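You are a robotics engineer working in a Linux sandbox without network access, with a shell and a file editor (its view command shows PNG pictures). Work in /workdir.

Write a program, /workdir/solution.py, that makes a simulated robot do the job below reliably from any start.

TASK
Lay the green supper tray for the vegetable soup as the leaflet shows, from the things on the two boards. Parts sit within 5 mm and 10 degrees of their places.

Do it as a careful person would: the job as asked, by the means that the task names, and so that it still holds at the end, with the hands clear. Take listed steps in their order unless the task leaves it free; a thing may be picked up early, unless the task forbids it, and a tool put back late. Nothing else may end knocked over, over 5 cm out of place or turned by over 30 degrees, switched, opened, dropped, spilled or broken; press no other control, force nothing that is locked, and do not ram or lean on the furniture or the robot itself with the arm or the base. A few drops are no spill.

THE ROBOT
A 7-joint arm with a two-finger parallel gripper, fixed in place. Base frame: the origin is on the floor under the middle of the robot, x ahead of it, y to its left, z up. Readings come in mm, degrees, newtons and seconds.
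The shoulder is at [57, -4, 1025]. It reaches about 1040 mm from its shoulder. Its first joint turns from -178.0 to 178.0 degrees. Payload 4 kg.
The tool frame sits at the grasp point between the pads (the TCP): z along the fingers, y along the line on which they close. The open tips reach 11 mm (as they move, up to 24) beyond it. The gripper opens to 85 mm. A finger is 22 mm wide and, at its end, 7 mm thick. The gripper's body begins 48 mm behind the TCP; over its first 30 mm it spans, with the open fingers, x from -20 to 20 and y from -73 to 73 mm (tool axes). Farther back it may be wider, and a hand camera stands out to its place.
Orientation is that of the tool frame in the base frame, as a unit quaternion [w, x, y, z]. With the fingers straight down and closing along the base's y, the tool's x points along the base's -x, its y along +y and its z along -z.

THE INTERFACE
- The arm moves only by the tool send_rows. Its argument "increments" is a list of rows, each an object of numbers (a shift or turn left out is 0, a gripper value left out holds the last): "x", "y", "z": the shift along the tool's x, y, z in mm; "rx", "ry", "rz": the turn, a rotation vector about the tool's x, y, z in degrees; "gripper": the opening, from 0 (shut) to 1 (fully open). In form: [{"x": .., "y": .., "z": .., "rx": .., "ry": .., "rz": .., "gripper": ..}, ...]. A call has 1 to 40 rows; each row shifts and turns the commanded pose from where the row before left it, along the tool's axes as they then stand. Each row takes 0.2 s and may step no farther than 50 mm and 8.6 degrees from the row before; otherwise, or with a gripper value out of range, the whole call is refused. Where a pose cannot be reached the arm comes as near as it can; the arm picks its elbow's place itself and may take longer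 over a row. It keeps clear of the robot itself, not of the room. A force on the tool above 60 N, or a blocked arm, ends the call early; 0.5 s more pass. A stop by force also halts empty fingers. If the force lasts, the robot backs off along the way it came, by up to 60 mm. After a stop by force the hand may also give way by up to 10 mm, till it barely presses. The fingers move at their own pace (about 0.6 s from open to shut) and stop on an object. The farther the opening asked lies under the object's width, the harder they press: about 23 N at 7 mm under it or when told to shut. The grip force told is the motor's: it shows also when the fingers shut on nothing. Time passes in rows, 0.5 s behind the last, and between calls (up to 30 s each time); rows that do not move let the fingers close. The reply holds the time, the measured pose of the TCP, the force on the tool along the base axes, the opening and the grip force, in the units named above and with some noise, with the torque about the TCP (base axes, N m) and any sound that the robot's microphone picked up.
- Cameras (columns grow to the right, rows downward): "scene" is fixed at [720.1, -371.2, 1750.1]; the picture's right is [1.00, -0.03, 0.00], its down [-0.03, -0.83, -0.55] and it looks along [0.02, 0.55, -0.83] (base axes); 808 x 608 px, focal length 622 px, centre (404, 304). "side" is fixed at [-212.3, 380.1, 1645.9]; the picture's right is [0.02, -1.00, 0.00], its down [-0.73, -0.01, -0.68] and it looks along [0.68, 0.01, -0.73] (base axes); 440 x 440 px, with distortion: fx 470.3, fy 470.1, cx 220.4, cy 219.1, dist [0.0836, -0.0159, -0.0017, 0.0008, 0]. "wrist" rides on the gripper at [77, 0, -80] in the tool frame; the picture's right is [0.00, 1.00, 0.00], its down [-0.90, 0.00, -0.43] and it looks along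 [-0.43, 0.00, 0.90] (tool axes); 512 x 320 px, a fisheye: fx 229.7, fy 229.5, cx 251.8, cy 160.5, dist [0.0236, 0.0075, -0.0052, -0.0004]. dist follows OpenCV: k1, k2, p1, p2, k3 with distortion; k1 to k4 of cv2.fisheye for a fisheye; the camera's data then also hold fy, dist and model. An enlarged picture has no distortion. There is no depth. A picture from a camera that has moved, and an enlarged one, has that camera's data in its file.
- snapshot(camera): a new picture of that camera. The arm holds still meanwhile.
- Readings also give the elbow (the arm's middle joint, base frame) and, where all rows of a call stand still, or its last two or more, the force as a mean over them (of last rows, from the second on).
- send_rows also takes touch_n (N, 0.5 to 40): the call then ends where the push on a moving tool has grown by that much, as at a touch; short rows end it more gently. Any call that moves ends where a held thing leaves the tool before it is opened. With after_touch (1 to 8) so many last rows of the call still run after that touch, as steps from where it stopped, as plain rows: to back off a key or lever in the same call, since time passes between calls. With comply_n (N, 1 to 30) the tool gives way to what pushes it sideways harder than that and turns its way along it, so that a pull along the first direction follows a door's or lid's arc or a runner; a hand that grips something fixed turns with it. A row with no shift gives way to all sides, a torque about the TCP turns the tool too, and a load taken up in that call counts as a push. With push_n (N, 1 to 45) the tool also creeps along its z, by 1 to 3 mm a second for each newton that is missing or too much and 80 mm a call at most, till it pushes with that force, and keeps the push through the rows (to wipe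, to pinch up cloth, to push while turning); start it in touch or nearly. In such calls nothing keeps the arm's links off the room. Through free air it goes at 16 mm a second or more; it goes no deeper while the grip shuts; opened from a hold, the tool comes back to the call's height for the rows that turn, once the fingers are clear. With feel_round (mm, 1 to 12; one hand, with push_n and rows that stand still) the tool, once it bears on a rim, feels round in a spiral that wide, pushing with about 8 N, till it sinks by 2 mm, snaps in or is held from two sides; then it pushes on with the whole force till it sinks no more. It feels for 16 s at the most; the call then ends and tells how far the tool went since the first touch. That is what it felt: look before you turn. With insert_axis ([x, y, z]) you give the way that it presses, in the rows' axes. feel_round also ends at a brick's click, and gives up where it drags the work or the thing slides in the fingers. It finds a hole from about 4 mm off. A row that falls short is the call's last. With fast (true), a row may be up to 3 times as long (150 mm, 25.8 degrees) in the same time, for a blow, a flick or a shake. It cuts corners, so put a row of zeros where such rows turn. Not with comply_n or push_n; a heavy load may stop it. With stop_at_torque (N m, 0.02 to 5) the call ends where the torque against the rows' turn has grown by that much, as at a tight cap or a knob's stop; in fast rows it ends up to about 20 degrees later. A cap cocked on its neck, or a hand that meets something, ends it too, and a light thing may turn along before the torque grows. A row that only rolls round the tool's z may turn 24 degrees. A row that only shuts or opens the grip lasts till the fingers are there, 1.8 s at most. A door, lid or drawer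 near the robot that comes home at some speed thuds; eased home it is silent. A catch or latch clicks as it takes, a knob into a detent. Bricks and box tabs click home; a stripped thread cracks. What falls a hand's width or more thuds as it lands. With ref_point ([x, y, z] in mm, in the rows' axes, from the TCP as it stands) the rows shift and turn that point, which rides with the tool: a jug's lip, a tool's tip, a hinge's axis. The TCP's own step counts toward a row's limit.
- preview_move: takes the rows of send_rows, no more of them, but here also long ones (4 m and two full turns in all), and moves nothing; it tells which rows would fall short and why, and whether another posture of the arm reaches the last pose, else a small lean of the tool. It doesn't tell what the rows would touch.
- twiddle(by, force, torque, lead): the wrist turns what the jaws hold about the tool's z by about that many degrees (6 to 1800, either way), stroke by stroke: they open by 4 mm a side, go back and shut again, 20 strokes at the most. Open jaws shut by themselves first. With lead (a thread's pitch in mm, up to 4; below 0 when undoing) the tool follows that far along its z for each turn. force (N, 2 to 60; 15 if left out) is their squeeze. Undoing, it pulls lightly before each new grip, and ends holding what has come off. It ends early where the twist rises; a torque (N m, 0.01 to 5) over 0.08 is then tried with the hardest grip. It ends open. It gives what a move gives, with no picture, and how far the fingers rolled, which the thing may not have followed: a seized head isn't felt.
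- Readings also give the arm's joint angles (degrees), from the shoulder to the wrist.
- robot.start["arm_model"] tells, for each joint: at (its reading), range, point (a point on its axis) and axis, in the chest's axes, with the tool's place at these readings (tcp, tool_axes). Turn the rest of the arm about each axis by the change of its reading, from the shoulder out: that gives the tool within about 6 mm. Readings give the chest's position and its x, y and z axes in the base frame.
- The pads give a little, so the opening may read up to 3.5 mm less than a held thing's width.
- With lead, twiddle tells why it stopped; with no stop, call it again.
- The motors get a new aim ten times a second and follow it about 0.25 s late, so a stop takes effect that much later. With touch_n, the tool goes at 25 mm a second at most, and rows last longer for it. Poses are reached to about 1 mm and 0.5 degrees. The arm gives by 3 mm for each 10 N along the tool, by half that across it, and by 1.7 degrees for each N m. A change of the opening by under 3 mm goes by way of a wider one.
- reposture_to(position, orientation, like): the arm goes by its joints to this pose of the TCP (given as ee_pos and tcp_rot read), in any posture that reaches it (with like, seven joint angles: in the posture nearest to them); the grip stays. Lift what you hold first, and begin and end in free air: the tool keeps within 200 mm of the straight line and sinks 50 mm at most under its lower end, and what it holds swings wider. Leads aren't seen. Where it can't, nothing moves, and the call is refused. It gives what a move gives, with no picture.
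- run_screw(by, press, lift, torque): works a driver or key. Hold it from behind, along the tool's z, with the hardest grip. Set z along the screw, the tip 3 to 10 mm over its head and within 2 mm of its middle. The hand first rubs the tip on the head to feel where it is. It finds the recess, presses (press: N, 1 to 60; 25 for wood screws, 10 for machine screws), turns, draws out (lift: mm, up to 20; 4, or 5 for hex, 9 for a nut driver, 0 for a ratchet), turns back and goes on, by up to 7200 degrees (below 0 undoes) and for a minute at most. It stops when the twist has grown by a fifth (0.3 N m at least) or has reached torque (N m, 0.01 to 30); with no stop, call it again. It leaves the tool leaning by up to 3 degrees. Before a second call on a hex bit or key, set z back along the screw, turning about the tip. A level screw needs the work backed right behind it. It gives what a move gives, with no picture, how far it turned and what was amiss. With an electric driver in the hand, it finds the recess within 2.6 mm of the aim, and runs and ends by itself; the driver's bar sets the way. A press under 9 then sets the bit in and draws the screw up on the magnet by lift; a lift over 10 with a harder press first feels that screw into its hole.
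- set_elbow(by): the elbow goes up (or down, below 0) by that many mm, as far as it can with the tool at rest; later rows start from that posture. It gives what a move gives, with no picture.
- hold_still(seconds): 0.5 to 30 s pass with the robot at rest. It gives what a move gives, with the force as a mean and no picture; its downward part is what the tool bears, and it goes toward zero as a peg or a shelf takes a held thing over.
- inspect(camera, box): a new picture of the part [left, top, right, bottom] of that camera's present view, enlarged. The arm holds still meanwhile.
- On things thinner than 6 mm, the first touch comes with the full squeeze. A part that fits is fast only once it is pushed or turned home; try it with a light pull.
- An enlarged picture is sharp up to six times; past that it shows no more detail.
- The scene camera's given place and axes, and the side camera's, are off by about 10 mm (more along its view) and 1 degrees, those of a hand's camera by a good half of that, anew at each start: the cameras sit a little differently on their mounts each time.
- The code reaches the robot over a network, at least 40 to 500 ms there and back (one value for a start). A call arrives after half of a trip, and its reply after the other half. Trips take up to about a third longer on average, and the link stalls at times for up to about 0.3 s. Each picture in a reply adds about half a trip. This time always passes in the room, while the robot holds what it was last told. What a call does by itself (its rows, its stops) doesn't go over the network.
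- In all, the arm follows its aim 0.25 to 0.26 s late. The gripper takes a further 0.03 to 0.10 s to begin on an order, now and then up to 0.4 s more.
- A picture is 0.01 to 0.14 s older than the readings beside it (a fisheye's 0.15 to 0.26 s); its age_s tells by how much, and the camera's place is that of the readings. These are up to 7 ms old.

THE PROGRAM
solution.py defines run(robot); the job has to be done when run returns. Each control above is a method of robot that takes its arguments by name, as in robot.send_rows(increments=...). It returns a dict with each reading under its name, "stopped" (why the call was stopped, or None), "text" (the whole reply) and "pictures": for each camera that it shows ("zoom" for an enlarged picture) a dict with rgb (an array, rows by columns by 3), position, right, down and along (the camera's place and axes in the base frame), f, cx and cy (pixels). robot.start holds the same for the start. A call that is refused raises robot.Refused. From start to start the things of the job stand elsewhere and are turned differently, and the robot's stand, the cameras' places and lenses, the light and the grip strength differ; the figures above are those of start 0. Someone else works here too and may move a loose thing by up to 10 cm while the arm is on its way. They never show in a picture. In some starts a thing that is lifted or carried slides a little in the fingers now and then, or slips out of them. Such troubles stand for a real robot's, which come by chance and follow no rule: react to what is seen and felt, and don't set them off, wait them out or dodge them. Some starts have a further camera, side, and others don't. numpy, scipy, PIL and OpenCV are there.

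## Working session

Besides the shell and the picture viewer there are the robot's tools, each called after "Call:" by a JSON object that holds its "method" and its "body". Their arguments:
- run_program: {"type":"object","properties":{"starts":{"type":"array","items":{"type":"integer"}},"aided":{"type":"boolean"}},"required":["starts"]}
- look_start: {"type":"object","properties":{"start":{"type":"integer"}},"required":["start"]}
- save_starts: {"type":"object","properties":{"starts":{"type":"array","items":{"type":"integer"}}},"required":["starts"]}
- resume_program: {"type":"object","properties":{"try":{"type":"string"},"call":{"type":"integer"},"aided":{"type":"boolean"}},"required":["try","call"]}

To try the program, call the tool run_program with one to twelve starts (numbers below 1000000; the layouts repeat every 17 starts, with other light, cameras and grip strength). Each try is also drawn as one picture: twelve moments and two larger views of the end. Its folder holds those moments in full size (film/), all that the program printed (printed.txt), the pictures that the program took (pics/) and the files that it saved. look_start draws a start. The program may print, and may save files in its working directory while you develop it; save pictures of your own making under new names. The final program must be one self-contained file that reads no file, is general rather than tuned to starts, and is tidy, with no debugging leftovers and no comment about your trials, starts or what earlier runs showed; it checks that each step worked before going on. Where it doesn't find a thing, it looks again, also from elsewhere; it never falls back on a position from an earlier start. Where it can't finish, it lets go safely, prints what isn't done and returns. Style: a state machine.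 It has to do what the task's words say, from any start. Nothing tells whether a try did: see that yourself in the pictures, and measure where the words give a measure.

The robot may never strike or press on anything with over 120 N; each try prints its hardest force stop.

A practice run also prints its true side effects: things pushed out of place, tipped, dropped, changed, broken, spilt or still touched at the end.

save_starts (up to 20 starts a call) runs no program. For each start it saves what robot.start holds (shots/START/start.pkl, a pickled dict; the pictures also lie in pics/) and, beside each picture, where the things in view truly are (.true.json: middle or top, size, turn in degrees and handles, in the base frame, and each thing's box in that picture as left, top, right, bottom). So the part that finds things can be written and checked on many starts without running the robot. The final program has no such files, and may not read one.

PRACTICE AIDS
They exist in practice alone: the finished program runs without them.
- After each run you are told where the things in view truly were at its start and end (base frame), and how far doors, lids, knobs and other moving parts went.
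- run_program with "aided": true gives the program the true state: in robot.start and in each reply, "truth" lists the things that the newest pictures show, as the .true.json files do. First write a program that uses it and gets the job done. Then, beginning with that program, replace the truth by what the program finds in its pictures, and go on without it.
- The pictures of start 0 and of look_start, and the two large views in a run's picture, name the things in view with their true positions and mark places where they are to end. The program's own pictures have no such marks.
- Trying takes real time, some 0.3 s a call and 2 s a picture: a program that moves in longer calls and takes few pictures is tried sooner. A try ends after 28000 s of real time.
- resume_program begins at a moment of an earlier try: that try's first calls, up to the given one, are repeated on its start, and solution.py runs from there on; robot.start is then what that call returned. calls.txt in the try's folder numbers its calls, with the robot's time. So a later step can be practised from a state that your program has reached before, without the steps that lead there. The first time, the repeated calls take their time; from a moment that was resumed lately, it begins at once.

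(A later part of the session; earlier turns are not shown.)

```bash
cd /workdir; cat src/d_plan.py
```

```text
# ---------------------------------------------------------------- the room

@dataclass(eq=False)
class Thing:
    name: str
    shape: Shape
    pose: np.ndarray

    @property
    def middle(self):
        return apply(self.pose, self.shape.middle)

    @property
    def bottom(self):
        return apply(self.pose, self.shape.corners)[:, 2].min()

    @property
    def lean(self):
        return angle_between(self.pose[:3, 2], UP)

    @property
    def period(self):
        """The turn about the upright that leaves it looking the same."""
        return self.shape.symmetry if self.lean < 45 else 360

    @property
    def turns(self):
        return self.period > 0

    @property
    def sliding(self):
        """The spread of a fit in which it stays flat on its support."""
        return 5, 5, 0, 0, 0, 5 * self.turns

    def has_left(self, pose):
        """Whether it is farther from a pose than fitting it or setting it down accounts for."""
        turned = abs(wrap(yaw(self.pose) - yaw(pose))) * self.turns
        return np.linalg.norm(self.middle - apply(pose, self.shape.middle)) > 5 or turned > 5


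def outside_rounded(points, length, width, radius):
    """How far points lie outside a rectangle with round corners."""
    q = np.abs(points[..., :2]) - [length / 2 - radius, width / 2 - radius]
    return np.linalg.norm(np.maximum(q, 0), axis=-1) + np.minimum(q.max(-1), 0) - radius


def vacant(spots, things, room):
    """Which spots have that much room beside the things."""
    free = np.ones(len(spots), bool)
    for thing in things:
        entry, leaving = thing.shape.hull.span(apply(inverse(thing.pose), spots), thing.pose[2, :3], room)
        free &= entry > leaving
    return free


class World:
    """What is known of the table: its height, the tray, the boards and the parts."""

    def __init__(self, table):
        self.table = table
        self.tray = None
        self.boards = []
        self.ribs = []
        self.parts = {}

    @property
    def supports(self):
        return self.boards + [self.tray] * bool(self.tray)

    def others(self, thing):
        return [part for part in self.parts.values() if part is not thing]

    def floor(self, points):
        """The height of the table, board or tray under each point."""
        points = np.asarray(points, float)
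        height = np.zeros(points.shape[:-1])
        for board in self.boards:
            height[outside_rounded(apply(inverse(board.pose), points), 280, 215, 12) < 0] = BOARD_TOP
        if self.tray:
            rim = outside_rounded(apply(inverse(self.tray.pose), points), 320, 215, 25)
            height = np.maximum(height, np.interp(rim, *TRAY_WALL))
        return self.table + height

    def base_of(self, part):
        base = LEAFLET[part.name][0]
        return self.tray if base == 'tray' else self.parts[base]

    def place_of(self, part):
        """Where the leaflet wants a part, given where its base now stands."""
        base, on_base = self.base_of(part), LEAFLET[part.name][1]
        if base is self.tray:
            return base.pose @ on_base
        wanted = self.place_of(base)
        place = base.pose @ turn(z=180 * (base.turns and base.pose[:3, 0] @ wanted[:3, 0] < 0)) @ on_base
        # A part with play on its base makes up for half of what that is off.
        off = np.clip((inverse(place) @ wanted @ on_base)[:2, 3], -4, 4)
        return place @ shift(*off * {'bowl': (0.5, 0.5), 'toast': (0.5, 0)}.get(part.shape.kind, 0))

    def load_of(self, thing):
        """The parts that rest on or in a thing, in the leaflet's order."""
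        return [part for part in map(self.parts.get, LEAFLET)
                if part and 2 < part.bottom - thing.bottom < thing.shape.height + 3
                and not vacant(part.middle[None], [thing], 0)[0]]

    def first_to_move(self, part, *strays):
        """What has to be moved first for laying a part: what lies on it or at its place, or else itself."""
        there = replace(part, pose=self.place_of(part))
        part = next((stray for stray in strays if not vacant(apply(stray.pose, stray.shape.points), [there], 2).all()),
                    part)
        while self.load_of(part):
            part = self.load_of(part)[-1]
        return part

    def put(self, thing, pose):
        """Takes a new pose for a thing; if it has really moved, its load has gone with it."""
        if distance(pose, thing.pose) > 4:
            for part in self.load_of(thing):
                part.pose = pose @ inverse(thing.pose) @ part.pose
        thing.pose = pose

    def misplacement(self, part):
        """How far a part, or any place on it, is from where it should be, and by what angle."""
        error = inverse(self.place_of(part)) @ part.pose
        if part.turns:
            error = error @ turn(z=wrap(yaw(error), part.period) - yaw(error))
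        spots = np.array([part.shape.middle] + [pose[:3, 3] for base, pose in LEAFLET.values() if base == part.name])
        if not part.shape.symmetry:
            spots = spots * UP
        angle = np.linalg.norm(rotation_vector(error)) if part.shape.symmetry else angle_between(error[:3, 2], UP)
        return float(np.linalg.norm(apply(error, spots) - spots, axis=1).max()), float(angle)


class Relief:
    """A height map of the parts, grown by several margins, for keeping the hand clear of them."""
    CELL, STRIDE, MARGINS = 2.0, 10.0, (0, 2, 4, 8, 14)
    WORK_MARGIN, CLUTTER_HEIGHT = 45.0, 110.0

    def __init__(self, world, without=None):
        self.world = world
        work = np.vstack([SHOULDER + circle(300, 0), *(part.middle + circle(60, 0) for part in world.parts.values()),
                          *(apply(thing.pose, thing.shape.corners) for thing in world.supports)])
        self.origin = work[:, :2].min(0) - 100
        heights = np.zeros(self.cells(work.max(0) + 100), np.float32)
        for thing in world.others(without) + world.ribs:
            for solid in thing.shape.solids:
                self.draw(heights, thing.pose, solid)
        # Other tableware may stand anywhere but between the robot and the tray, the boards and the parts.
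        free = np.zeros(heights.shape, np.uint8)
        cv2.fillConvexPoly(free, cv2.convexHull(self.cells(work)[:, ::-1].astype(np.int32)), 1)
        heights[cv2.dilate(free, self.disc(self.WORK_MARGIN)) == 0] = world.table + self.CLUTTER_HEIGHT
        self.maps = [cv2.dilate(heights, self.disc(margin)) + margin for margin in self.MARGINS]
        floor = world.floor(self.spots(0, heights.shape)).astype(np.float32)
        self.roof = np.maximum(self.maps[-1], cv2.dilate(floor, self.disc(self.MARGINS[-1])) + self.MARGINS[-1])

    def disc(self, radius):
        return cv2.getStructuringElement(cv2.MORPH_ELLIPSE, (2 * int(radius / self.CELL) + 1,) * 2)

    def cells(self, points):
        return np.round((points[..., :2] - self.origin) / self.CELL).astype(int)

    def spots(self, first, last):
        """The middles of a block of cells."""
        cells = np.stack(np.indices(np.subtract(last, first)), -1) + first
        return np.pad(cells * self.CELL + self.origin, ((0, 0), (0, 0), (0, 1)))

    def draw(self, heights, pose, solid):
        corners = self.cells(apply(pose, solid.corners))
        first, last = corners.min(0), corners.max(0) + 1
        low, high = solid.span(apply(inverse(pose), self.spots(first, last)), pose[2, :3])
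        block = heights[first[0]:last[0], first[1]:last[1]]
        np.maximum(block, np.where(low < high, high, 0), out=block)

    def above(self, points, heights):
        """How high each point is above one of the maps."""
        cells = np.clip(self.cells(points), 0, np.array(heights.shape) - 1)
        return points[..., 2] - heights[cells[..., 0], cells[..., 1]]

    def clearance(self, points):
        """The widest margin that the points keep, or how deep they lie in something as a negative."""
        points = points[points[:, 2] < self.world.table + 140]
        if not len(points):
            return self.MARGINS[-1]
        depth = min(self.above(points, self.maps[0]).min(), (points[:, 2] - self.world.floor(points)).min())
        if depth < 0:
            return depth
        return max(margin for margin, heights in zip(self.MARGINS, self.maps) if self.above(points, heights).min() >= 0)

    def raised(self, poses, points, steepness):
        """The poses, each as low as the points that ride on the tool allow, with no sudden climb."""
        riding = points @ poses[:, :3, :3].transpose(0, 2, 1) + poses[:, None, :3, 3]
        least = poses[:, 2, 3] + 6 - self.above(riding, self.roof).min(1)
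        least[[0, -1]] = np.maximum(least[[0, -1]], poses[[0, -1], 2, 3])
        apart = np.abs(np.arange(len(poses))[:, None] - np.arange(len(poses)))
        poses = poses.copy()
        poses[:, 2, 3] = (least - steepness * self.STRIDE * np.maximum(apart - 1, 0)).max(1)
        return poses

    def strides(self, start, goal):
        count = max(distance(start, goal) / self.STRIDE, abs(hand_angles(start)[0] - hand_angles(goal)[0]) / 6, 8)
        shares = np.linspace(0, 1, int(count) + 1)
        return shares, np.array(between(start, goal, shares))

    def route(self, start, goal, hand):
        """The legs of a way for the empty hand: up, across over everything, and down."""
        poses = self.strides(start, goal)[1]
        poses[:, 2, 3] = np.maximum(poses[:, 2, 3], self.raised(poses, hand, 0.5)[:, 2, 3])
        return [[start, poses[0]], list(poses), [poses[-1], goal]]

    def carrying_route(self, start, goal, hand, load):
        """The same with a load: low, and as little as may be over other things or near the table's edge."""
        shares, straight = self.strides(start, goal)
        middle = load.mean(0)
        line = apply(start, middle) + np.outer(shares, apply(goal, middle) - apply(start, middle))
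        side = unit(np.cross(UP, line[-1] - line[0]))
        safe = ConvexHull(np.vstack([apply(thing.pose, thing.shape.corners)[:, :2] for thing in self.world.supports]))
        ways = []
        for bow, skew in [(0, 1), *product((-150, -100, -60, -30, 30, 60, 100, 150), (0.6, 1, 1.7))]:
            path = line + np.outer(bow * np.sin(np.pi * shares ** skew), side)
            poses = straight.copy()
            poses[:, :3, 3] = path - poses[:, :3, :3] @ middle
            poses = self.raised(poses, np.vstack([hand, load]), 1.5)
            riding = load @ poses[:, :3, :3].transpose(0, 2, 1) + poses[:, None, :3, 3]
            fall = riding[..., 2].min(1) - self.world.floor(path)
            over_things = (self.above(riding, self.maps[2]) < riding[..., 2] - self.world.table).mean(1)
            outward = (path[:, :2] @ safe.equations[:, :2].T + safe.equations[:, 2]).max(1)
            risk = 25 + fall + 150 * np.sqrt(over_things) + np.maximum(outward + 70, 0) ** 2 / 40
            ways.append((risk[1:] @ (np.linalg.norm(np.diff(path, axis=0), axis=1) + 1), poses))
        ways = [poses for _, poses in sorted(ways, key=lambda way: way[0])]
        poses = next((way for way in ways if min(map(reach_margin, way[::2])) > -3), ways[0])
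        return [[start, poses[0]], list(poses), [poses[-1], goal]]


# ---------------------------------------------------------------- grasps

@dataclass(eq=False)
class Grasp:
    tool: np.ndarray       # the tool's pose in the thing's frame
    width: float           # of the thing between the pads
    opening: float         # before gripping
    merit: float = 0.0
    tilt: np.ndarray = field(default_factory=shift)    # how the closing pads move the thing, in its own frame


def side_grasp(contact, heading, pitch, lowest, width, opening, merit):
    """Upright pads about a contact point, with the lowest corner of the tips at a given height."""
    tool = shift(*contact) @ downward(heading, pitch)
    tip_height = lowest + PAD_HALF_WIDTH * abs(np.sin(np.radians(pitch)))
    beyond = (contact[2] - tip_height) / np.cos(np.radians(pitch))
    return Grasp(tool @ shift(z=beyond - fingertip(width)), width, opening, merit)


def rim_grasps(rim, depth, wall, hand, opening):
    """Pinches all round a rim (radius, height).

    wall and hand each give a lean outwards and how far inside the rim the pads' middle passes:
    wall for pads that lie flat on the wall, hand for the open fingers as they come.
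    """
    def pinch(around, flip, lean, inside):
        return (turn(z=around) @ shift(rim[0], 0, rim[1]) @ turn(y=lean) @ shift(x=-inside)
                @ downward(90 + flip) @ shift(z=depth - fingertip(4)))

    return [Grasp(pinch(*way, *hand), 4, opening, (hand[0] - wall[0]) / 2,
                  pinch(*way, *hand) @ inverse(pinch(*way, *wall))) for way in product(range(0, 360, 15), (0, 180))]


def upright_grasps(shape):
    pitches, both, around, steep = range(-30, 31, 5), (0, 180), range(0, 360, 15), (-10, 0, 10, 20, 35)
    if shape.kind == 'block':
        return [side_grasp((x, 0, 19), h, p, 10.5, 54, 66, -abs(p - 10) / 10 - abs(x) / 12)
                for x in range(-36, 37, 12) for h in both for p in pitches]
    if shape.kind == 'rack':
        return ([side_grasp((0, 0, 17), h, p, 6, 53, 68, -abs(p - 5) / 5) for h in both for p in range(-50, 51, 5)]
                + [side_grasp((k * SLOT_PITCH, 0, 22), h + 90, p, 15, 12, 19, -14 - 4 * abs(k))
                   for k in (-1.5, -0.5, 0.5, 1.5) for h in both for p in (-30, 0, 30)])
    if shape.kind == 'toast':
        return ([side_grasp((0, 0, 44), h, p, 32, 11, 21, -abs(p - 10) / 10) for h in both for p in pitches]
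                + [side_grasp((0, 0, 54), h, 0, 51.7, 11, 16, -14) for h in both]
                + [side_grasp((-25 * np.sign(p) * np.cos(np.radians(h)), 0, 44), h, p, 29, 11, 21, -6)
                   for h in both for p in (-55, -45, 45, 55)])
    if shape.kind == 'pot':
        return [side_grasp((0, 0, 40), h, p, 27, 31, 45, -abs(p) / 5) for h in around for p in steep]
    if shape.kind == 'cruet':
        return [side_grasp((0, 0, 60), h, p, 48, 36, 50, -abs(p) / 5) for h in around for p in steep]
    if shape.kind == 'spoon':
        return [side_grasp((x, 0, 4), h, p, 0.8, width, width + 11, -abs(p) / 15 - x / 10)
                for x, width in ((2, 17), (10, 14.5), (18, 13.5), (26, 13)) for h in both for p in range(-40, 41, 10)]
    if shape.kind == 'bowl':
        return rim_grasps((50.7, 54), 18, (8.7, 1), (8.7, 1), 18)
    return [grasp for lean in (50, 45, 40, 35) for grasp in rim_grasps((60.9, 17.6), 12, (58, 2.1), (lean, 5.5), 17)]


# Grasps on fallen things: the kind's rest, the contact in that rest, the width there, and the tips' heights.
FALLEN_GRASPS = {'pot': [(1, (9, 0, 15.5), 31, (4, 9))], 'cruet': [(1, (2, 0, 18), 36, (6, 12))],
                 'toast': [(1, (5, 0, 70), 11, (55,)), (2, (0, 0, 5.4), 58, (0.9, 3))],
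                 'rack': [(1, (0, 0, 48), 53, (38,)), (2, (12.7, 0, 36), 31, (22,)), (3, (0, 0, 16), 53, (6,))]}


@lru_cache(maxsize=None)
def grasps_of(shape):
    """The ways to hold a kind of thing, however it rests."""
    grasps = upright_grasps(shape)
    for rest, contact, width, heights in FALLEN_GRASPS.get(shape.kind, []):
        for twist, heading, pitch, height in product(shape.twists, (0, 180), (-50, -40, -20, 0, 20, 40, 50), heights):
            grasp = side_grasp(contact, heading, pitch, height, width, width + 11, -9 - (height - heights[0]) / 2)
            grasps.append(replace(grasp, tool=twist @ inverse(shape.rests[rest]) @ grasp.tool))
    return grasps


def backed_off(tool):
    """The pose from which the open pads slide down, in their own plane, to a grasp."""
    return shift(*22 * unit(UP - tool[:3, 1] * tool[2, 1])) @ tool


def release_opening(grasp):
    return grasp.opening if grasp.width < 5 else grasp.width + (7 if 12 <= grasp.width < 54 else 4)


def workable(pose, grasps):
    """For each grasp, whether the hand would come from above, with pads that close about level or on a rim."""
    _, closing, pointing = (pose[2, :3] @ np.array([grasp.tool[:3, :3] for grasp in grasps])).T
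    return (pointing < -0.55) & ((np.abs(closing) < 0.6) | (grasps[0].width < 5))


BEST_RATE = 18.0


def rate_pose(relief, pose, grasp, opening):
    """How good it is to come to and leave a grasp on a thing with that pose; -inf if it is out of reach."""
    if not workable(pose, [grasp])[0]:
        return -np.inf
    tool = pose @ grasp.tool
    backed = backed_off(tool)
    margin = min(reach_margin(tool), reach_margin(shift(z=70) @ backed))
    if margin < 0:
        return -np.inf
    points = np.vstack([hand_shape(round(size)).points for size in (opening, grasp.width)])
    clear = min(relief.clearance(apply(there, points)) for there in (tool, backed))
    heading, _, arm = hand_angles(tool)
    return (4 * np.sqrt(clear) if clear >= 0 else 4 * clear - 10) + min(margin, 30) / 10 - abs(heading - arm) / 60


@dataclass(eq=False)
class Plan:
    grasp: Grasp
    goal: np.ndarray
    twist: np.ndarray      # how the part is set down, in the frame of its goal
    aside: bool            # whether the goal is a free spot, not the part's place
    score: float


@lru_cache(maxsize=None)
def grasps_into(shape, ranks):
    """The grasps with which a thing can be set down in one of these of its rests."""
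    grasps = grasps_of(shape)
    fit = np.any([workable(shape.rests[rank] @ twist, grasps) for rank in ranks for twist in shape.twists], axis=0)
    return list(compress(grasps, fit))


def best_picks(relief, pose, grasps, count):
    """The best of the grasps on a thing with that pose, each with its score."""
    picks = []
    for grasp in sorted(compress(grasps, workable(pose, grasps)), key=lambda grasp: -grasp.merit):
        if len(picks) < count or picks[-1][1] < grasp.merit + BEST_RATE:
            picks.append((grasp, rate_pose(relief, pose, grasp, grasp.opening) + grasp.merit))
            picks = sorted(picks, key=lambda pick: -pick[1])[:count]
    return [pick for pick in picks if pick[1] > -np.inf]


def plans_to(relief, part, picks, goal, twists, bonus=None):
    """Plans that join each pick to each twist at a goal; a free spot comes with a bonus."""
    for (grasp, score), twist in product(picks, twists):
        score += rate_pose(relief, goal @ twist, grasp, release_opening(grasp)) + (bonus or 0)
        if score > -np.inf:
            swung = abs(hand_angles(goal @ twist @ grasp.tool)[0] - hand_angles(part.pose @ grasp.tool)[0])
            score -= swung / 40 + angle_between(twist[:3, 2], UP) / 5
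            yield Plan(grasp, goal, twist, bonus is not None, score)


def ranked(plans):
    return sorted(plans, key=lambda plan: -plan.score)


def plans_for(world, part):
    """Ways to take a part straight to its place, the best first."""
    relief, shape = Relief(world, without=part), part.shape
    twists = [twist @ shift(z=0.1 * abs(tilt)) @ turn(x=tilt) for twist in shape.twists
              for tilt in ((0, -4, 4) if shape is TOAST else (0,))]
    picks = best_picks(relief, part.pose, grasps_into(shape, range(1)), 60 if shape.symmetry else 14)
    return ranked(plans_to(relief, part, picks, world.place_of(part), twists))


def free_spots(world, part):
    """On each board, a roomy spot that is near the part and well within reach, with a score for it."""
    size = max(np.abs(apply(rest, part.shape.corners)[:, :2]).max() for rest in part.shape.rests[:1 + (part.lean > 30)])
    for board in world.boards:
        spots = apply(board.pose, grid(np.linspace(-1, 1, 15) * (130 - size), np.linspace(-1, 1, 11) * (95 - size),
                                       [BOARD_TOP]))
        room = sum(vacant(spots, world.others(part) + world.ribs, size + extra) * 1.0 for extra in (15, 30, 45, 60, 75))
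        effort = np.linalg.norm(spots - part.middle, axis=1) + 2 * np.abs(np.linalg.norm(spots[:, :2], axis=1) - 680)
        scores = np.where(room > 0, 2 * room - effort / 50, -np.inf)
        if scores.max() > -np.inf:
            yield spots[scores.argmax()], scores.max()


def stagings_for(world, part):
    """Ways to set a part aside on a board, upright or so that the next grasp brings it nearer to that."""
    relief, shape, plans = Relief(world, without=part), part.shape, []
    now = np.argmax([max((rest @ twist)[2, :3] @ part.pose[2, :3] for twist in shape.twists) for rest in shape.rests])
    spots = list(free_spots(world, part))
    for rank, rest in enumerate(shape.rests[:now + 1]):
        picks = best_picks(relief, part.pose, grasps_into(shape, (rank,)), 10)
        for (spot, bonus), spin in product(spots, range(0, 360, 30) if rank or shape.symmetry else [0]):
            stage = shift(*spot) @ turn(z=spin) @ rest
            if picks and relief.clearance(apply(shift(z=1) @ stage, shape.points)) >= 8:
                onward = best_picks(relief, stage, grasps_into(shape, range(rank)), 1) if rank else [(None, 10)]
                for _, ease in onward:
                    plans += plans_to(relief, part, picks, stage, shape.twists, bonus + ease - 10 - 12 * rank)
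    return ranked(plans)
```

```bash
cd /workdir; cat src/e_picture.py src/f_fit.py
```

```text
# ---------------------------------------------------------------- pictures

# Brightness, redness and yellowness of each colour, and how widely each of the three varies.
COLOURS = {
    'almond': ((-0.55, 0.08, 0.62), (0.35, 0.06, 0.18)), 'beech': ((-0.6, 0.21, 0.34), (0.4, 0.05, 0.07)),
    'black': ((-1.4, 0.02, 0.06), (0.45, 0.08, 0.1)), 'cream': ((-0.3, 0.02, 0.11), (0.35, 0.04, 0.06)),
    'green': ((-0.6, -0.36, 0.13), (0.6, 0.15, 0.08)), 'navy': ((-1.3, -0.08, -0.15), (0.4, 0.1, 0.16)),
    'olive': ((-1.2, -0.2, 0.5), (0.4, 0.15, 0.28)), 'purple': ((-1.3, 0.42, -0.28), (0.4, 0.13, 0.2)),
    'red': ((-0.95, 0.48, 0.33), (0.4, 0.1, 0.1)), 'steel': ((-0.5, 0.02, 0.1), (0.45, 0.04, 0.06)),
    'toast': ((-0.7, 0.28, 0.63), (0.7, 0.07, 0.13)), 'walnut': ((-1.15, 0.25, 0.21), (0.4, 0.07, 0.08)),
    'white': ((-0.15, 0.02, 0.09), (0.45, 0.05, 0.07)), 'yellow': ((-0.55, 0.19, 0.97), (0.4, 0.05, 0.22)),
}
TONE_AXES = np.array([[1 / 3, 1 / 3, 1 / 3], [1, -1, 0], [0, 1, -1]])
CHANCE = 0.35    # how well a shape matches where there is no such thing
DIRECTIONS = 8


def sample(image, pixels):
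    """The image's values at pixel positions, zero outside it."""
    flat = pixels.reshape(-1, 2).astype(np.float32)
    grid = np.resize(flat, (len(flat) // 1000 + 1, 1000, 2))
    values = cv2.remap(image, grid, None, cv2.INTER_LINEAR).reshape(-1, *image.shape[2:])
    return values[:len(flat)].reshape(*pixels.shape[:-1], *image.shape[2:])


def camera_pose(data):
    pose = np.eye(4)
    pose[:3] = np.column_stack([data['right'], data['down'], data['along'], data['position']])
    return pose


class Picture:
    """An enlarged picture, which is free of distortion, with the hand as it stood."""

    def __init__(self, data, opening=None):
        self.rgb = data['rgb']
        self.given = self.pose = camera_pose(data)
        self.focal, self.centre = data['f'], np.array([data['cx'], data['cy']]) - 0.5
        self.hand = None
        if opening is not None:
            self.hand = Thing('hand', hand_shape(round(opening)), self.given @ inverse(CAMERA_IN_TOOL))
        self.white = np.full(3, 200.0)
        self.maps = {}

    @property
    def eye(self):
        return self.pose[:3, 3]

    def project(self, points):
        local = (points - self.eye) @ self.pose[:3, :3]
        return self.centre + self.focal * local[..., :2] / np.maximum(local[..., 2:], 1.0)

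    def scale(self, points):
        """Pixels for each mm at the points."""
        return self.focal / np.maximum((points - self.eye) @ self.pose[:3, 2], 1.0)

    def rays(self, pixels):
        """In the camera's own axes."""
        return np.column_stack([(pixels - self.centre) / self.focal, np.ones(len(pixels))])

    def shows(self, pixels):
        return ((pixels > 3) & (pixels < np.array(self.rgb.shape[1::-1]) - 4)).all(-1)

    def cover(self, things):
        """A mask of the pixels that none of the things hides."""
        mask = np.ones(self.rgb.shape[:2], np.uint8)
        for thing in things:
            for solid in thing.shape.solids:
                corners = apply(thing.pose, solid.corners)
                if ((corners - self.eye) @ self.pose[:3, 2]).min() > 15:
                    cv2.fillConvexPoly(mask, cv2.convexHull(self.project(corners).round().astype(np.int32)), 0)
        return mask

    @cached_property
    def free(self):
        return cv2.erode(self.cover([self.hand] if self.hand else []), np.ones((7, 7)))

    def light(self, blur):
        """The picture against the cloth's white."""
        return cv2.GaussianBlur((self.rgb / self.white).astype(np.float32), None, blur) + 0.05

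    @cached_property
    def tones(self):
        """Logarithmic brightness, redness and yellowness."""
        return cv2.transform(np.log(self.light(0.8)), TONE_AXES)

    @cached_property
    def slopes(self):
        """The products xx, xy and yy of the tones' gradients."""
        sharp, mean = self.light(0.8), self.light(6)
        x, y = (cv2.transform(cv2.Sobel(sharp, -1, *order, scale=1 / 8) / mean, TONE_AXES * [[1], [1.8], [1.3]])
                for order in ((1, 0), (0, 1)))
        return np.dstack([(x * x).sum(2), (x * y).sum(2), (y * y).sum(2)])

    def colour_map(self, colour):
        """How much better than chance each pixel matches a colour."""
        if colour not in self.maps:
            self.maps[colour] = (colour_match(self.tones, colour) - CHANCE) * self.free
        return self.maps[colour]

    def edge_map(self, direction, slack):
        """How much better than chance an edge of that direction shows within so many pixels."""
        if (direction, slack) not in self.maps:
            strength = edge_match(edge_contrast(self.slopes, direction * np.pi / DIRECTIONS)).astype(np.float32)
            near = cv2.dilate(strength, cv2.getStructuringElement(cv2.MORPH_ELLIPSE, (2 * slack + 1,) * 2))
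            self.maps[direction, slack] = (cv2.GaussianBlur(near, None, slack / 2) - CHANCE) * self.free
        return self.maps[direction, slack]


def colour_match(tones, colour):
    middle, spread = np.float32(COLOURS[colour])
    return 1 / (1 + ((((tones - middle) / spread) ** 2).sum(-1) / 4) ** 2)


def edge_contrast(slopes, angle):
    """The squared gradient across an edge that runs at this angle, less that along it."""
    xx, xy, yy = np.moveaxis(slopes, -1, 0)
    along = xx * np.cos(angle) ** 2 + xy * np.sin(2 * angle) + yy * np.sin(angle) ** 2
    return np.maximum(xx + yy - 5 * along, 0)


def edge_match(contrast):
    return contrast / (contrast + 0.03 ** 2)


def white_of(pictures):
    """The colour of the cloth's ground, which is the commonest bright and nearly grey one."""
    pixels = np.vstack([picture.rgb[::4, ::4][picture.free[::4, ::4] > 0] for picture in pictures]) + 1.0
    pixels, white = pixels[pixels.max(1) < 254], np.ones(3)
    for spread in (0.3, 0.12, 0.08):
        grey = pixels[np.ptp(np.log(pixels / white), axis=1) < spread]
        white = np.median(grey[grey.sum(1) >= np.median(grey.sum(1))], axis=0)
    return white


def peak_offset(before, peak, after):
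    """Where the parabola through three samples has its top."""
    return 0.5 * (before - after) / np.minimum(before - 2 * peak + after, -1e-9)


def cloth_matches(pictures, table, reach):
    """Pairs of rays, from two pictures each, to the same spot of the tablecloth's print."""
    half, size = 20, 1300
    origin = np.append(np.mean([picture.eye[:2] for picture in pictures], axis=0) - size / 2, table)
    ground = origin + np.dstack([*np.meshgrid(np.arange(size), np.arange(size)), np.zeros((size, size))])
    plans = []
    for picture in pictures:
        pixels = picture.project(ground).astype(np.float32)
        sharp = cv2.remap(picture.free, pixels, None, cv2.INTER_NEAREST) & (picture.scale(ground) > 0.45)
        plans.append((cv2.remap(picture.tones[..., 1].copy(), pixels, None, cv2.INTER_CUBIC),
                      cv2.erode(sharp, np.ones((2 * half, 2 * half)))))
    matches = []
    for a, (plan, usable) in enumerate(plans):
        spots = cv2.goodFeaturesToTrack(plan, 250, 0.05, 20, mask=usable, blockSize=11)
        for (x, y), b in product([] if spots is None else spots[:, 0].astype(int), range(a + 1, len(plans))):
            wide = half + reach
            if not (plans[b][1][y, x] and wide <= min(x, y) and max(x, y) < size - wide):
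                continue
            likeness = cv2.matchTemplate(plans[b][0][y - wide:y + wide + 1, x - wide:x + wide + 1],
                                         plan[y - half:y + half + 1, x - half:x + half + 1], cv2.TM_CCOEFF_NORMED)
            _, best, _, (i, j) = cv2.minMaxLoc(likeness)
            if best > 0.85 and 0 < min(i, j) and max(i, j) < 2 * reach:
                moved = (i - reach + peak_offset(*likeness[j, i - 1:i + 2]),
                         j - reach + peak_offset(*likeness[j - 1:j + 2, i]), 0)
                matches.append([[k, *pictures[k].rays(pictures[k].project(spot[None]))[0]]
                                for k, spot in ((a, ground[y, x]), (b, ground[y, x] + moved))])
    return np.array(matches).reshape(-1, 2, 4)


def calibrate(pictures, table):
    """How the hand camera sits on its mount and how high the table is; None if the pictures don't tell."""
    def mount(values):
        return shift(*values[:3]) @ turn(*values[3:6])

    def misfit(values):
        poses = np.array([picture.given @ mount(values) for picture in pictures])[matches[..., 0].astype(int)]
        rays = np.einsum('mkij,mkj->mki', poses[..., :3, :3], matches[..., 1:])
        spots = poses[..., :2, 3] + rays[..., :2] * ((values[6] - poses[..., 2, 3]) / rays[..., 2])[..., None]
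        return (spots[:, 0] - spots[:, 1]).ravel()

    values = np.array([0, 0, 0, 0, 0, 0, table], float)
    for reach, tolerance in ((25, 2.0), (3, 0.4)):
        matches = cloth_matches(pictures, values[6], reach)
        if len(matches) < 60:
            return None
        values = least_squares(misfit, values, loss='cauchy', f_scale=tolerance).x
        for picture in pictures:
            picture.pose = picture.given @ mount(values)
    return (mount(values), float(values[6])) if np.median(np.abs(misfit(values))) < 0.7 else None


# ---------------------------------------------------------------- fitting shapes to pictures

SCATTER = np.vstack([np.zeros(6), np.random.default_rng(0).normal(size=(400, 6))])


def hidden(thing, points, eye, grown):
    """Which points the thing hides from the eye."""
    back = inverse(thing.pose)
    points, eye = apply(back, points), apply(back, eye)
    directions = unit(eye - points)
    blocked = np.zeros(len(points), bool)
    near = np.linalg.norm(np.cross(thing.shape.middle - points, directions), axis=1) < thing.shape.radius + grown
    for solid in thing.shape.solids if near.any() else []:
        entry, leaving = solid.span(points[near], directions[near], grown)
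        blocked[near] |= (leaving > np.maximum(entry, 1.0)) & (entry < np.linalg.norm(eye - points[near], axis=1) - 25)
    return blocked


def in_sight(points, picture, others):
    """Which points are in the picture, with neither the hand nor the other things before them."""
    blocked = ~picture.shows(picture.project(points))
    for other in [*others, *([picture.hand] if picture.hand else [])]:
        blocked |= hidden(other, points, picture.eye, 1.2)
    return ~blocked


def edge_points(thing, picture, count):
    """Evenly spread points on the edges that a picture should show of a thing, and the edges' directions."""
    eye = apply(inverse(thing.pose), picture.eye)
    segments = [np.stack([line, np.roll(line, 1, axis=0)], axis=1) for line in thing.shape.lines]
    segments += [solid.seen_edges(eye) for solid in thing.shape.solids if thing.shape.outlined]
    starts, ends = apply(thing.pose, np.vstack(segments)).transpose(1, 0, 2)
    lengths = np.linalg.norm(np.cross(ends - starts, unit(starts - picture.eye)), axis=1)
    lengths *= lengths > 0.3 * np.linalg.norm(ends - starts, axis=1)
    at = (np.arange(count) + 0.5) / count * lengths.sum()
    k = np.searchsorted(np.cumsum(lengths), at)
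    back = ((np.cumsum(lengths)[k] - at) / lengths[k])[:, None]
    points = ends[k] * (1 - back) + starts[k] * back
    front = ~hidden(thing, points, picture.eye, -0.4)
    return points[front], unit(ends[k] - starts[k])[front]


@lru_cache(maxsize=None)
def painted_points(shape):
    """Points on a shape's coloured faces, with their normals and colours."""
    points, normals, colours = [], [], []
    for solid in shape.solids:
        if solid.colour:
            on_faces, outward = solid.surface(shape.radius / 7)
            points.append(on_faces)
            normals.append(outward)
            colours.append(np.where(outward[:, 2] > 0.95, solid.top_colour, solid.colour))
    return np.vstack(points), np.vstack(normals), np.concatenate(colours)


def face_points(thing, picture):
    """Painted points that face the camera, with their colours and their shares of the view."""
    points, normals, colours = painted_points(thing.shape)
    points = apply(thing.pose, points)
    facing = np.einsum('ij,ij->i', normals @ thing.pose[:3, :3].T, unit(picture.eye - points))
    front = facing > 0.25
    front[front] = ~hidden(thing, points[front], picture.eye, -0.4)
    return points[front], colours[front], facing[front] / max(facing[front].sum(), 1e-9)


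def edge_angles(picture, points, tangents):
    step = picture.project(points + 0.1 * tangents) - picture.project(points)
    return np.arctan2(step[..., 1], step[..., 0])


def rate_moves(thing, pictures, moves, slack):
    """Roughly how well the thing would match the pictures after each of some small moves."""
    scores = np.zeros(len(moves))
    for picture in pictures:
        def pixels(points):
            return picture.project(points @ moves[:, :3, :3].transpose(0, 2, 1) + moves[:, None, :3, 3])

        points, tangents = edge_points(thing, picture, 90)
        directions = np.round(edge_angles(picture, points, tangents) * DIRECTIONS / np.pi).astype(int) % DIRECTIONS
        radius = int(2 ** np.clip(np.round(np.log2(slack * picture.scale(thing.middle))), 0, 3))
        for direction in np.unique(directions):
            there = pixels(points[directions == direction])
            scores += sample(picture.edge_map(direction, radius), there).sum(1) / len(points)
        points, colours, shares = face_points(thing, picture)
        for colour in np.unique(colours):
            there = pixels(points[colours == colour])
            scores += sample(picture.colour_map(colour), there) @ shares[colours == colour]
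    return scores


class Edges:
    """The edges that a picture shows close to those expected of a thing."""

    def __init__(self, thing, picture, others, reach):
        points, tangents = edge_points(thing, picture, 320)
        seen = in_sight(points, picture, others)
        self.share = seen.sum() / max(len(seen), 1)
        self.points, tangents = points[seen], tangents[seen]
        self.across = unit(np.cross(tangents, self.points - picture.eye))
        self.pixel = 1 / picture.scale(thing.middle)
        step = min(0.6 * self.pixel, reach / 4)
        offsets = np.arange(-reach - step, reach + 2 * step, step)
        slopes = sample(picture.slopes, picture.project(self.points[:, None] + offsets[:, None] * self.across[:, None]))
        contrast = edge_contrast(slopes, edge_angles(picture, self.points, tangents)[:, None])
        before, here, after = contrast[:, :-2], contrast[:, 1:-1], contrast[:, 2:]
        peaks = (here > before) & (here >= after)
        self.strengths = edge_match(here) * peaks
        self.offsets = offsets[1:-1] + step * np.where(peaks, peak_offset(before, here, after), 0)
        self.tolerance = float(np.hypot(0.45, 0.7 * self.pixel))

    def weights(self, expected, tolerance):
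        return self.strengths * np.exp(-0.5 * ((self.offsets - expected) / tolerance) ** 2)


def moved_by(change, frame):
    """The move in the base frame that shifts and turns by six values in another frame."""
    return frame @ shift(*change[:3]) @ turn(*change[3:]) @ inverse(frame)


def refine(thing, pictures, others, spread, frame=None, start=None):
    """Fits the thing's pose to the pictures' edges, from where it is or from another start.

    spread says how far it may well have shifted along and turned about the axes of frame.
    """
    frame = shift(*thing.middle) if frame is None else frame
    stiffness = np.diag(1 / np.maximum(spread, 1e-4) ** 2)
    begun = inverse(frame) @ (start or thing).pose @ inverse(thing.pose) @ frame
    change = np.append(begun[:3, 3], rotation_vector(begun))
    for reach in (4.5, 3.0, 2.0):
        trial = replace(thing, pose=moved_by(change, frame) @ thing.pose)
        found = [Edges(trial, picture, others, reach) for picture in pictures]
        pivot = apply(frame, change[:3])
        levers = [np.hstack([edges.across @ frame[:3, :3],
                             np.radians(np.cross(edges.points - pivot, edges.across)) @ frame[:3, :3]])
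                  for edges in found]
        step = np.zeros(6)
        for looseness in np.geomspace(reach / 2, reach / 6, 7):
            system, pull = stiffness.copy(), -stiffness @ change
            for edges, lever in zip(found, levers):
                weights = edges.weights((lever @ step)[:, None], max(looseness, edges.tolerance))
                total = weights.sum(1) + 1e-9
                trust = total / (total + 0.25) * 0.1 / edges.tolerance ** 2
                system += lever.T @ (lever * trust[:, None])
                pull += lever.T @ (trust * (weights * edges.offsets).sum(1) / total)
            step = np.linalg.solve(system, pull)
        change += step
    return replace(thing, pose=moved_by(change, frame) @ thing.pose)


@dataclass
class Match:
    thing: Thing
    edges: float      # the share of its visible edges that the pictures bear out
    colour: float     # the same for its colours
    sight: float      # how much of it is in sight, summed over the pictures

    @property
    def quality(self):
        return (self.edges + 0.6 * self.colour) / 1.6

    @property
    def evidence(self):
        return self.sight * (self.quality - CHANCE)

    @property
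    def good(self):
        return self.quality > 0.45 and self.edges > 0.4 and self.colour > 0.22 and self.sight > 0.2


def judge(thing, pictures, others):
    """How well the pictures bear out a thing; not at all where it would only be a twin's double."""
    edges, colour, sight = 0.0, 0.0, 1e-9
    double = any(other.shape is thing.shape and thing.shape.hull.holds(apply(inverse(other.pose), thing.middle), 4)
                 for other in others)
    for picture in [] if double else pictures:
        found = Edges(thing, picture, others, 2.0)
        points, colours, shares = face_points(thing, picture)
        shares = shares * in_sight(points, picture, others)
        if found.share > 0.1 and shares.any():
            tones = sample(picture.tones, picture.project(points))
            colour += found.share * sum(colour_match(tones[colours == name], name) @ shares[colours == name]
                                        for name in np.unique(colours)) / shares.sum()
            edges += found.share * found.weights(0, found.tolerance).max(1).mean()
            sight += found.share
    return Match(thing, edges / sight, colour / sight, sight)


def moves_of(changes, frame):
    """moved_by for many changes at once."""
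    moves = np.tile(np.eye(4), (len(changes), 1, 1))
    moves[:, :3, :3] = Rotation.from_rotvec(changes[:, 3:], degrees=True).as_matrix()
    moves[:, :3, 3] = changes[:, :3]
    return frame @ moves @ inverse(frame)


def home_in(thing, pictures, spread, frame):
    """Takes the thing to where it matches best, by ever smaller moves; spread is that of the first ones."""
    spread, change = np.array(spread, float), np.zeros(6)
    size = max(*spread[:3], *np.radians(spread[3:]) * thing.shape.radius)
    for share in 0.6 ** np.arange(np.log(0.7 / size) / np.log(0.6)):
        changes = change + SCATTER * spread * share
        here = moved_by(change, frame)
        moves = moves_of(changes, frame) @ inverse(here)
        scores = rate_moves(replace(thing, pose=here @ thing.pose), pictures, moves, size * share / 2)
        change = changes[(scores - 0.004 * ((changes / np.maximum(spread, 1e-4)) ** 2).sum(1)).argmax()]
    return replace(thing, pose=moved_by(change, frame) @ thing.pose)


def track(thing, pictures, others, spread, frame=None):
    """The best match of a thing close to its expected pose."""
    frame = shift(*thing.middle) if frame is None else frame
    near, far = (judge(refine(thing, pictures, others, spread, frame, start), pictures, others)
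                 for start in (thing, home_in(thing, pictures, spread, frame)))
    return far if far.quality > near.quality + 0.02 else near


def best_of(matches):
    return max(matches, key=lambda match: (match.good, match.evidence))


def search(thing, pictures, others, floor, centre, radius, keep=4, loose=False):
    """The best match of a thing that rests, turned anyhow, within a radius of the centre.

    floor gives the height that it would rest on at each spot, or NaN where it cannot be.
    A loose thing may also lean on something.
    """
    step = max(5.0, thing.shape.radius / 8)
    spin_step = np.degrees(step / thing.shape.radius)
    tiles = int(np.ceil(radius / max(90, thing.shape.radius)))
    half = radius / tiles
    inner = grid(*[np.arange(step / 2 - half, half, step)] * 2, [0])
    middle = thing.middle
    rise = middle[2] - thing.bottom
    seeds = []
    for tile in grid(*[np.arange(half - radius, radius, 2 * half)] * 2, [0]) + centre:
        spots = tile + inner
        spots[:, 2] = floor(spots) + rise
        spots = spots[np.isfinite(spots[:, 2])]
        if not len(spots):
            continue
        tile = np.median(spots, axis=0)
        showing = [picture for picture in pictures if picture.shows(picture.project(spots)).mean() > 0.1]
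        moves = moves_of(np.pad(spots - tile, ((0, 0), (0, 3))), np.eye(4))
        for spin in np.arange(0, thing.period, spin_step) if thing.turns else [0]:
            trial = replace(thing, pose=shift(*tile) @ turn(z=spin) @ shift(*-middle) @ thing.pose)
            scores = rate_moves(trial, showing, moves, step / 2)
            seeds += [(scores[k], spots[k], moves[k] @ trial.pose) for k in np.argsort(-scores)[:40]]
    spread = np.array([step, step, 6 * loose, 7 * loose, 7 * loose, spin_step * thing.turns])
    chosen, matches = [], [Match(thing, 0.0, 0.0, 0.0)]
    for score, spot, pose in sorted(seeds, key=lambda seed: -seed[0]):
        if score > 0 and len(chosen) < keep and all(np.linalg.norm(spot - other) > 2 * step for other in chosen):
            chosen.append(spot)
            matches.append(track(replace(thing, pose=pose), pictures, others, spread))
    return best_of(matches)
```

```bash
cd /workdir; cat src/g_watch.py
```

```text
# ---------------------------------------------------------------- looking

TABLE_HEIGHT = 730.0                   # until the survey has measured it
SIGHT = CAMERA_IN_TOOL @ turn(x=14)    # looks into the middle of what the fingers leave free
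SIGHT_PITCH = angle_between(SIGHT[:3, 2], UP)
SURE = 0.72                            # a share of edges that a displaced shape does not reach
LOOSE = 5, 5, 5, 6, 6, 5               # the spread of a fit in which a thing may lean
# Views along the tray, which differ enough to calibrate the camera: sideways, away, aside, slant.
SURVEY = ((-330, 340, 10, 10), (0, 340, -70, -10), (0, 260, -60, 35), (0, 260, 0, -25),
          (0, 340, 0, 10), (0, 260, 60, 35), (0, 340, 70, 0), (330, 340, 0, 10))


class Watcher:
    """Moves the hand camera about and keeps the world's things up to date from its pictures."""

    def __init__(self, robot, arm, world):
        self.robot, self.arm, self.world = robot, arm, world
        self.lens = robot.start['pictures']['wrist']
        self.mount, self.white = shift(), np.full(3, 200.0)

    def picture(self, target, radius):
        """An enlarged picture of all within a radius of the target, from where the hand is."""
        local = apply(inverse(self.arm.tool @ CAMERA_IN_TOOL @ self.mount), target)
        centre, focal = np.array([self.lens['cx'], self.lens['cy']]), self.lens['f']
        limits = centre - [0.78 * focal, centre[1]], centre + [0.78 * focal, 0.68 * focal]
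        middle = centre + focal * np.radians(angle_between(local, UP)) * unit(local[:2])
        middle = np.clip(middle, limits[0] + 30, limits[1] - 30)
        half = focal * np.arctan(radius / np.linalg.norm(local))
        part = np.clip([middle - half, middle + half], *limits).astype(int).ravel().tolist()
        picture = Picture(self.robot.inspect(camera='wrist', box=part)['pictures']['zoom'], self.arm.gap)
        picture.pose, picture.white = picture.given @ self.mount, self.white
        return picture

    def go(self, tool):
        self.arm.travel(Relief(self.world).route(self.arm.aim, tool, hand_shape(round(self.arm.gap)).points))

    def viewpoint(self, target, away, aside=0, slant=0):
        """A clear pose within reach from which the camera sees the target; None if there is none."""
        relief, hand = Relief(self.world), hand_shape(round(self.arm.gap)).points
        changes = product((0, -25, 25, -50, 50, -80, 80), (0, 10, 20, 30, 40, -15), (0, 40, 80))
        for turned, steeper, farther in sorted(changes, key=lambda c: abs(c[0]) / 2 + abs(c[1]) + c[2] / 5):
            tool = downward(bearing(target) + aside + turned, SIGHT_PITCH + slant + steeper)
            tool = shift(*(target - apply(tool @ SIGHT, (0, 0, away + farther)))) @ tool
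            if reach_margin(tool) > 8 and relief.above(apply(tool, hand), relief.roof).min() > 10:
                return tool
        return None

    def views(self, target, away, ways=((0, 0),), radius=None):
        """Pictures of a target from each (aside, slant) that the arm can take."""
        pictures = []
        for way in ways:
            tool = self.viewpoint(target, away, *way)
            if tool is not None:
                self.go(tool)
                pictures.append(self.picture(target, radius or 0.62 * away))
        return pictures

    def get_ready(self, target):
        """Rights the arm's posture if need be, high above the target, and takes the fingers out of the view."""
        arm = self.arm
        high = self.viewpoint(target, 350) if arm.askew else None
        if high is not None:
            raised = shift(z=high[2, 3] - arm.aim[2, 3]) @ arm.aim
            self.go(raised if reach_margin(raised) > 0 else high)
            arm.reposture(high)
        arm.open_to(FULL_OPENING)

    def all_round(self, target, away):
        return self.views(target, away, ((0, 0), (-60, 18), (60, 18)))

    # ------------------------------------------------------------ the first survey

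    def tray_in(self, pictures, centre, radius):
        return search(Thing('tray', TRAY, shift()), pictures, [],
                      lambda spots: np.full(len(spots), self.world.table), centre, radius)

    def glimpse_tray(self):
        """Roughly where the tray is: by the fixed camera, or else by looking round with the hand."""
        rows, columns = self.robot.start['pictures']['scene']['rgb'].shape[:2]
        scene = Picture(self.robot.inspect(camera='scene', box=[0, 0, columns, rows])['pictures']['zoom'])
        scene.white = white_of([scene])
        match = self.tray_in([scene], SHOULDER + [350, 0, 0], 800)
        for direction in (0, 40, -40, 80, -80):
            if match.colour > 0.55 and match.edges > 0.25:
                return match.thing
            spot = apply(turn(z=direction), (600, 0, self.world.table))
            self.arm.reposture(self.viewpoint(spot, 420))
            pictures = self.views(spot, 420, radius=1000)
            pictures[0].white = white_of(pictures)
            match = self.tray_in(pictures, spot, 400)
        raise Setback('the green tray is not to be seen')

    def survey(self, stagger):
        """Calibrates the hand camera on the tablecloth, then finds the tray, the boards and the parts."""
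        world = self.world
        glimpse = self.glimpse_tray()
        self.arm.reposture(self.viewpoint(glimpse.middle, 340, 0, 14))
        self.arm.open_to(FULL_OPENING)
        along = glimpse.pose[:3, 0] * np.sign(np.cross(glimpse.middle, glimpse.pose[:3, 0])[2])
        pictures = []
        for sideways, away, aside, slant in SURVEY:
            target = glimpse.middle + along * (sideways + stagger)
            pictures += self.views(target, away, [(aside + stagger / 4, slant)], radius=1000)
        self.white = white_of(pictures)
        for picture in pictures:
            picture.white = self.white
        calibration = calibrate(pictures, world.table)
        if calibration is None:
            raise Setback('the pictures of the tablecloth do not agree')
        self.mount, world.table = calibration
        match = self.tray_in(pictures, glimpse.middle, 130)
        if not match.good:
            raise Setback('the green tray is not where it was glimpsed')
        world.tray, world.boards, world.ribs, world.parts = match.thing, [], [], {}
        if world.tray.pose[:3, 1] @ world.tray.middle < 0:    # the diner sits on the robot's side
            world.tray.pose = world.tray.pose @ turn(z=180)
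        self.find_boards(pictures)
        self.find_parts()

    def find_boards(self, pictures):
        world = self.world
        for _ in range(2):
            match = search(Thing('board', BOARD, shift()), pictures, [],
                           lambda spots: np.where(vacant(spots, world.supports, 90), world.table, np.nan),
                           world.tray.middle, 520, keep=6)
            if match.edges < 0.4 or match.colour < 0.25:
                raise Setback('a board is not to be seen')
            world.boards.append(match.thing)

    def find_parts(self):
        world = self.world
        scenes = [(board, self.views(board.middle, 320, ((0, 0), (50, 15), (-50, 15)))) for board in world.boards]
        for name, shape in SHAPES.items():
            part, others = Thing(name, shape, shift()), world.others(None)
            matches = []
            for board, pictures in scenes:
                if not any(match.good and match.edges > 0.55 for match in matches):
                    def floor(spots):
                        return np.where(vacant(spots, [board], 0), np.nan, self.free_floor(spots, others))

                    matches.append(search(part, pictures, others, floor, board.middle, 170))
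            match = best_of(matches)
            part.pose = match.thing.pose
            if not match.good and not self.find(part, [thing.middle for thing in world.supports]):
                raise Setback(f'the {name} is not to be seen')
            world.parts[name] = part
            if shape is TOAST:
                world.ribs.append(Thing('ribs', RIBS, part.pose))
            scenes.sort(key=lambda scene: distance(scene[0].pose, part.pose))

    # ------------------------------------------------------------ keeping track

    def free_floor(self, spots, others):
        return np.where(vacant(spots, others, 6), self.world.floor(spots), np.nan)

    def refit(self, thing, pictures):
        """The best match of a resting thing: where it was, or as far off as someone may have pushed it."""
        others = self.world.others(thing)

        def floor(spots):
            return np.full(len(spots), self.world.table) if thing.shape is TRAY else self.free_floor(spots, others)

        match = track(thing, pictures, others, thing.sliding)
        if match.edges < SURE or not match.good:
            elsewhere = search(thing, pictures, others, floor, thing.middle, 115, keep=3)
            if elsewhere.good and elsewhere.quality > match.quality + 0.05:
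                match = elsewhere
        if thing.period == 180 and match.thing.pose[:3, 0] @ thing.pose[:3, 0] < 0:
            match.thing = replace(thing, pose=match.thing.pose @ turn(z=180))
        return match

    def confirm(self, thing, pictures):
        """Takes a resting thing's pose from the pictures; a new spot has to bear a look from three sides."""
        match = self.refit(thing, pictures)
        if match.good and match.thing.has_left(thing.pose):
            match = self.refit(thing, self.all_round(match.thing.middle, 200 + thing.shape.radius / 2))
        if match.good:
            self.world.put(thing, match.thing.pose)
        return match.good

    def still_there(self, base, picture):
        """Whether what a held part is to stand on has kept its spot, for all that can be seen past the part."""
        others = self.world.others(base)
        match = judge(base, [picture], others)
        if match.sight > 0.2 and match.edges > 0.4:
            return True
        match = track(base, [self.picture(base.middle, 1000)], others, base.sliding)
        if match.good and match.edges > 0.6 and base.shape is not TRAY and not match.thing.has_left(base.pose):
            self.world.put(base, match.thing.pose)
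        return match.sight < 0.12 or match.edges > 0.4 and not match.thing.has_left(base.pose)

    def doubtful(self, thing, pictures):
        """Whether pictures that should show a thing well do not."""
        match = judge(thing, pictures, self.world.others(thing))
        return match.sight > 0.55 * len(pictures) and match.edges < 0.33

    def refresh(self, pictures, but=None):
        """Follows up every thing that the pictures show to have left its spot."""
        for thing in [self.world.tray, *self.world.others(but)]:
            if self.doubtful(thing, pictures) and not self.confirm(thing, pictures) and thing.shape is not TRAY:
                self.find(thing, [thing.middle])

    def settle(self, part):
        """A close look from three sides at a part that may lean; tells whether it was seen."""
        pictures, others = self.all_round(part.middle, 240), self.world.others(part)
        match = track(part, pictures, others, LOOSE)
        if match.good:
            part.pose = match.thing.pose
            corners = apply(part.pose, part.shape.corners)
            sunk = corners[:, 2].min() - self.world.floor(corners).max()
            if part.lean < 3 and abs(sunk) < 3:
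                level = shift(*part.middle) @ swing(part.pose[:3, 2], UP) @ shift(*-part.middle) @ part.pose
                part.pose = shift(z=self.world.floor(corners).max() - level[2, 3]) @ level
                part.pose = refine(part, pictures, others, part.sliding).pose
            self.refresh(pictures, but=part)
        return match.good

    def find(self, part, spots):
        """Looks for a part, standing or fallen, about each spot in turn; tells whether it was found."""
        world, others = self.world, self.world.others(part)
        relief = Relief(world, without=part)

        def on_things(points):
            tops = points[:, 2] - relief.above(points, relief.maps[0])
            return np.where(vacant(points, others, 6), np.nan, np.maximum(tops, world.floor(points)))

        for spot in spots:
            spot = np.append(spot[:2], world.table + 20)
            pictures = self.all_round(spot, 310)
            matches = [Match(part, 0.0, 0.0, 0.0)]
            if len(world.parts) == len(SHAPES):
                matches.append(track(replace(part, pose=world.place_of(part)), pictures, others, LOOSE))
            for floor, pose in product((lambda points: self.free_floor(points, others), on_things), part.shape.rests):
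                if not any(match.good and match.edges > 0.6 for match in matches):
                    matches.append(search(replace(part, pose=pose), pictures, others, floor, spot, 170, loose=True))
            match = best_of(matches)
            if match.quality > 0.42:
                was, part.pose = part.pose, match.thing.pose
                if self.settle(part):
                    return True
                part.pose = was
        return False
```

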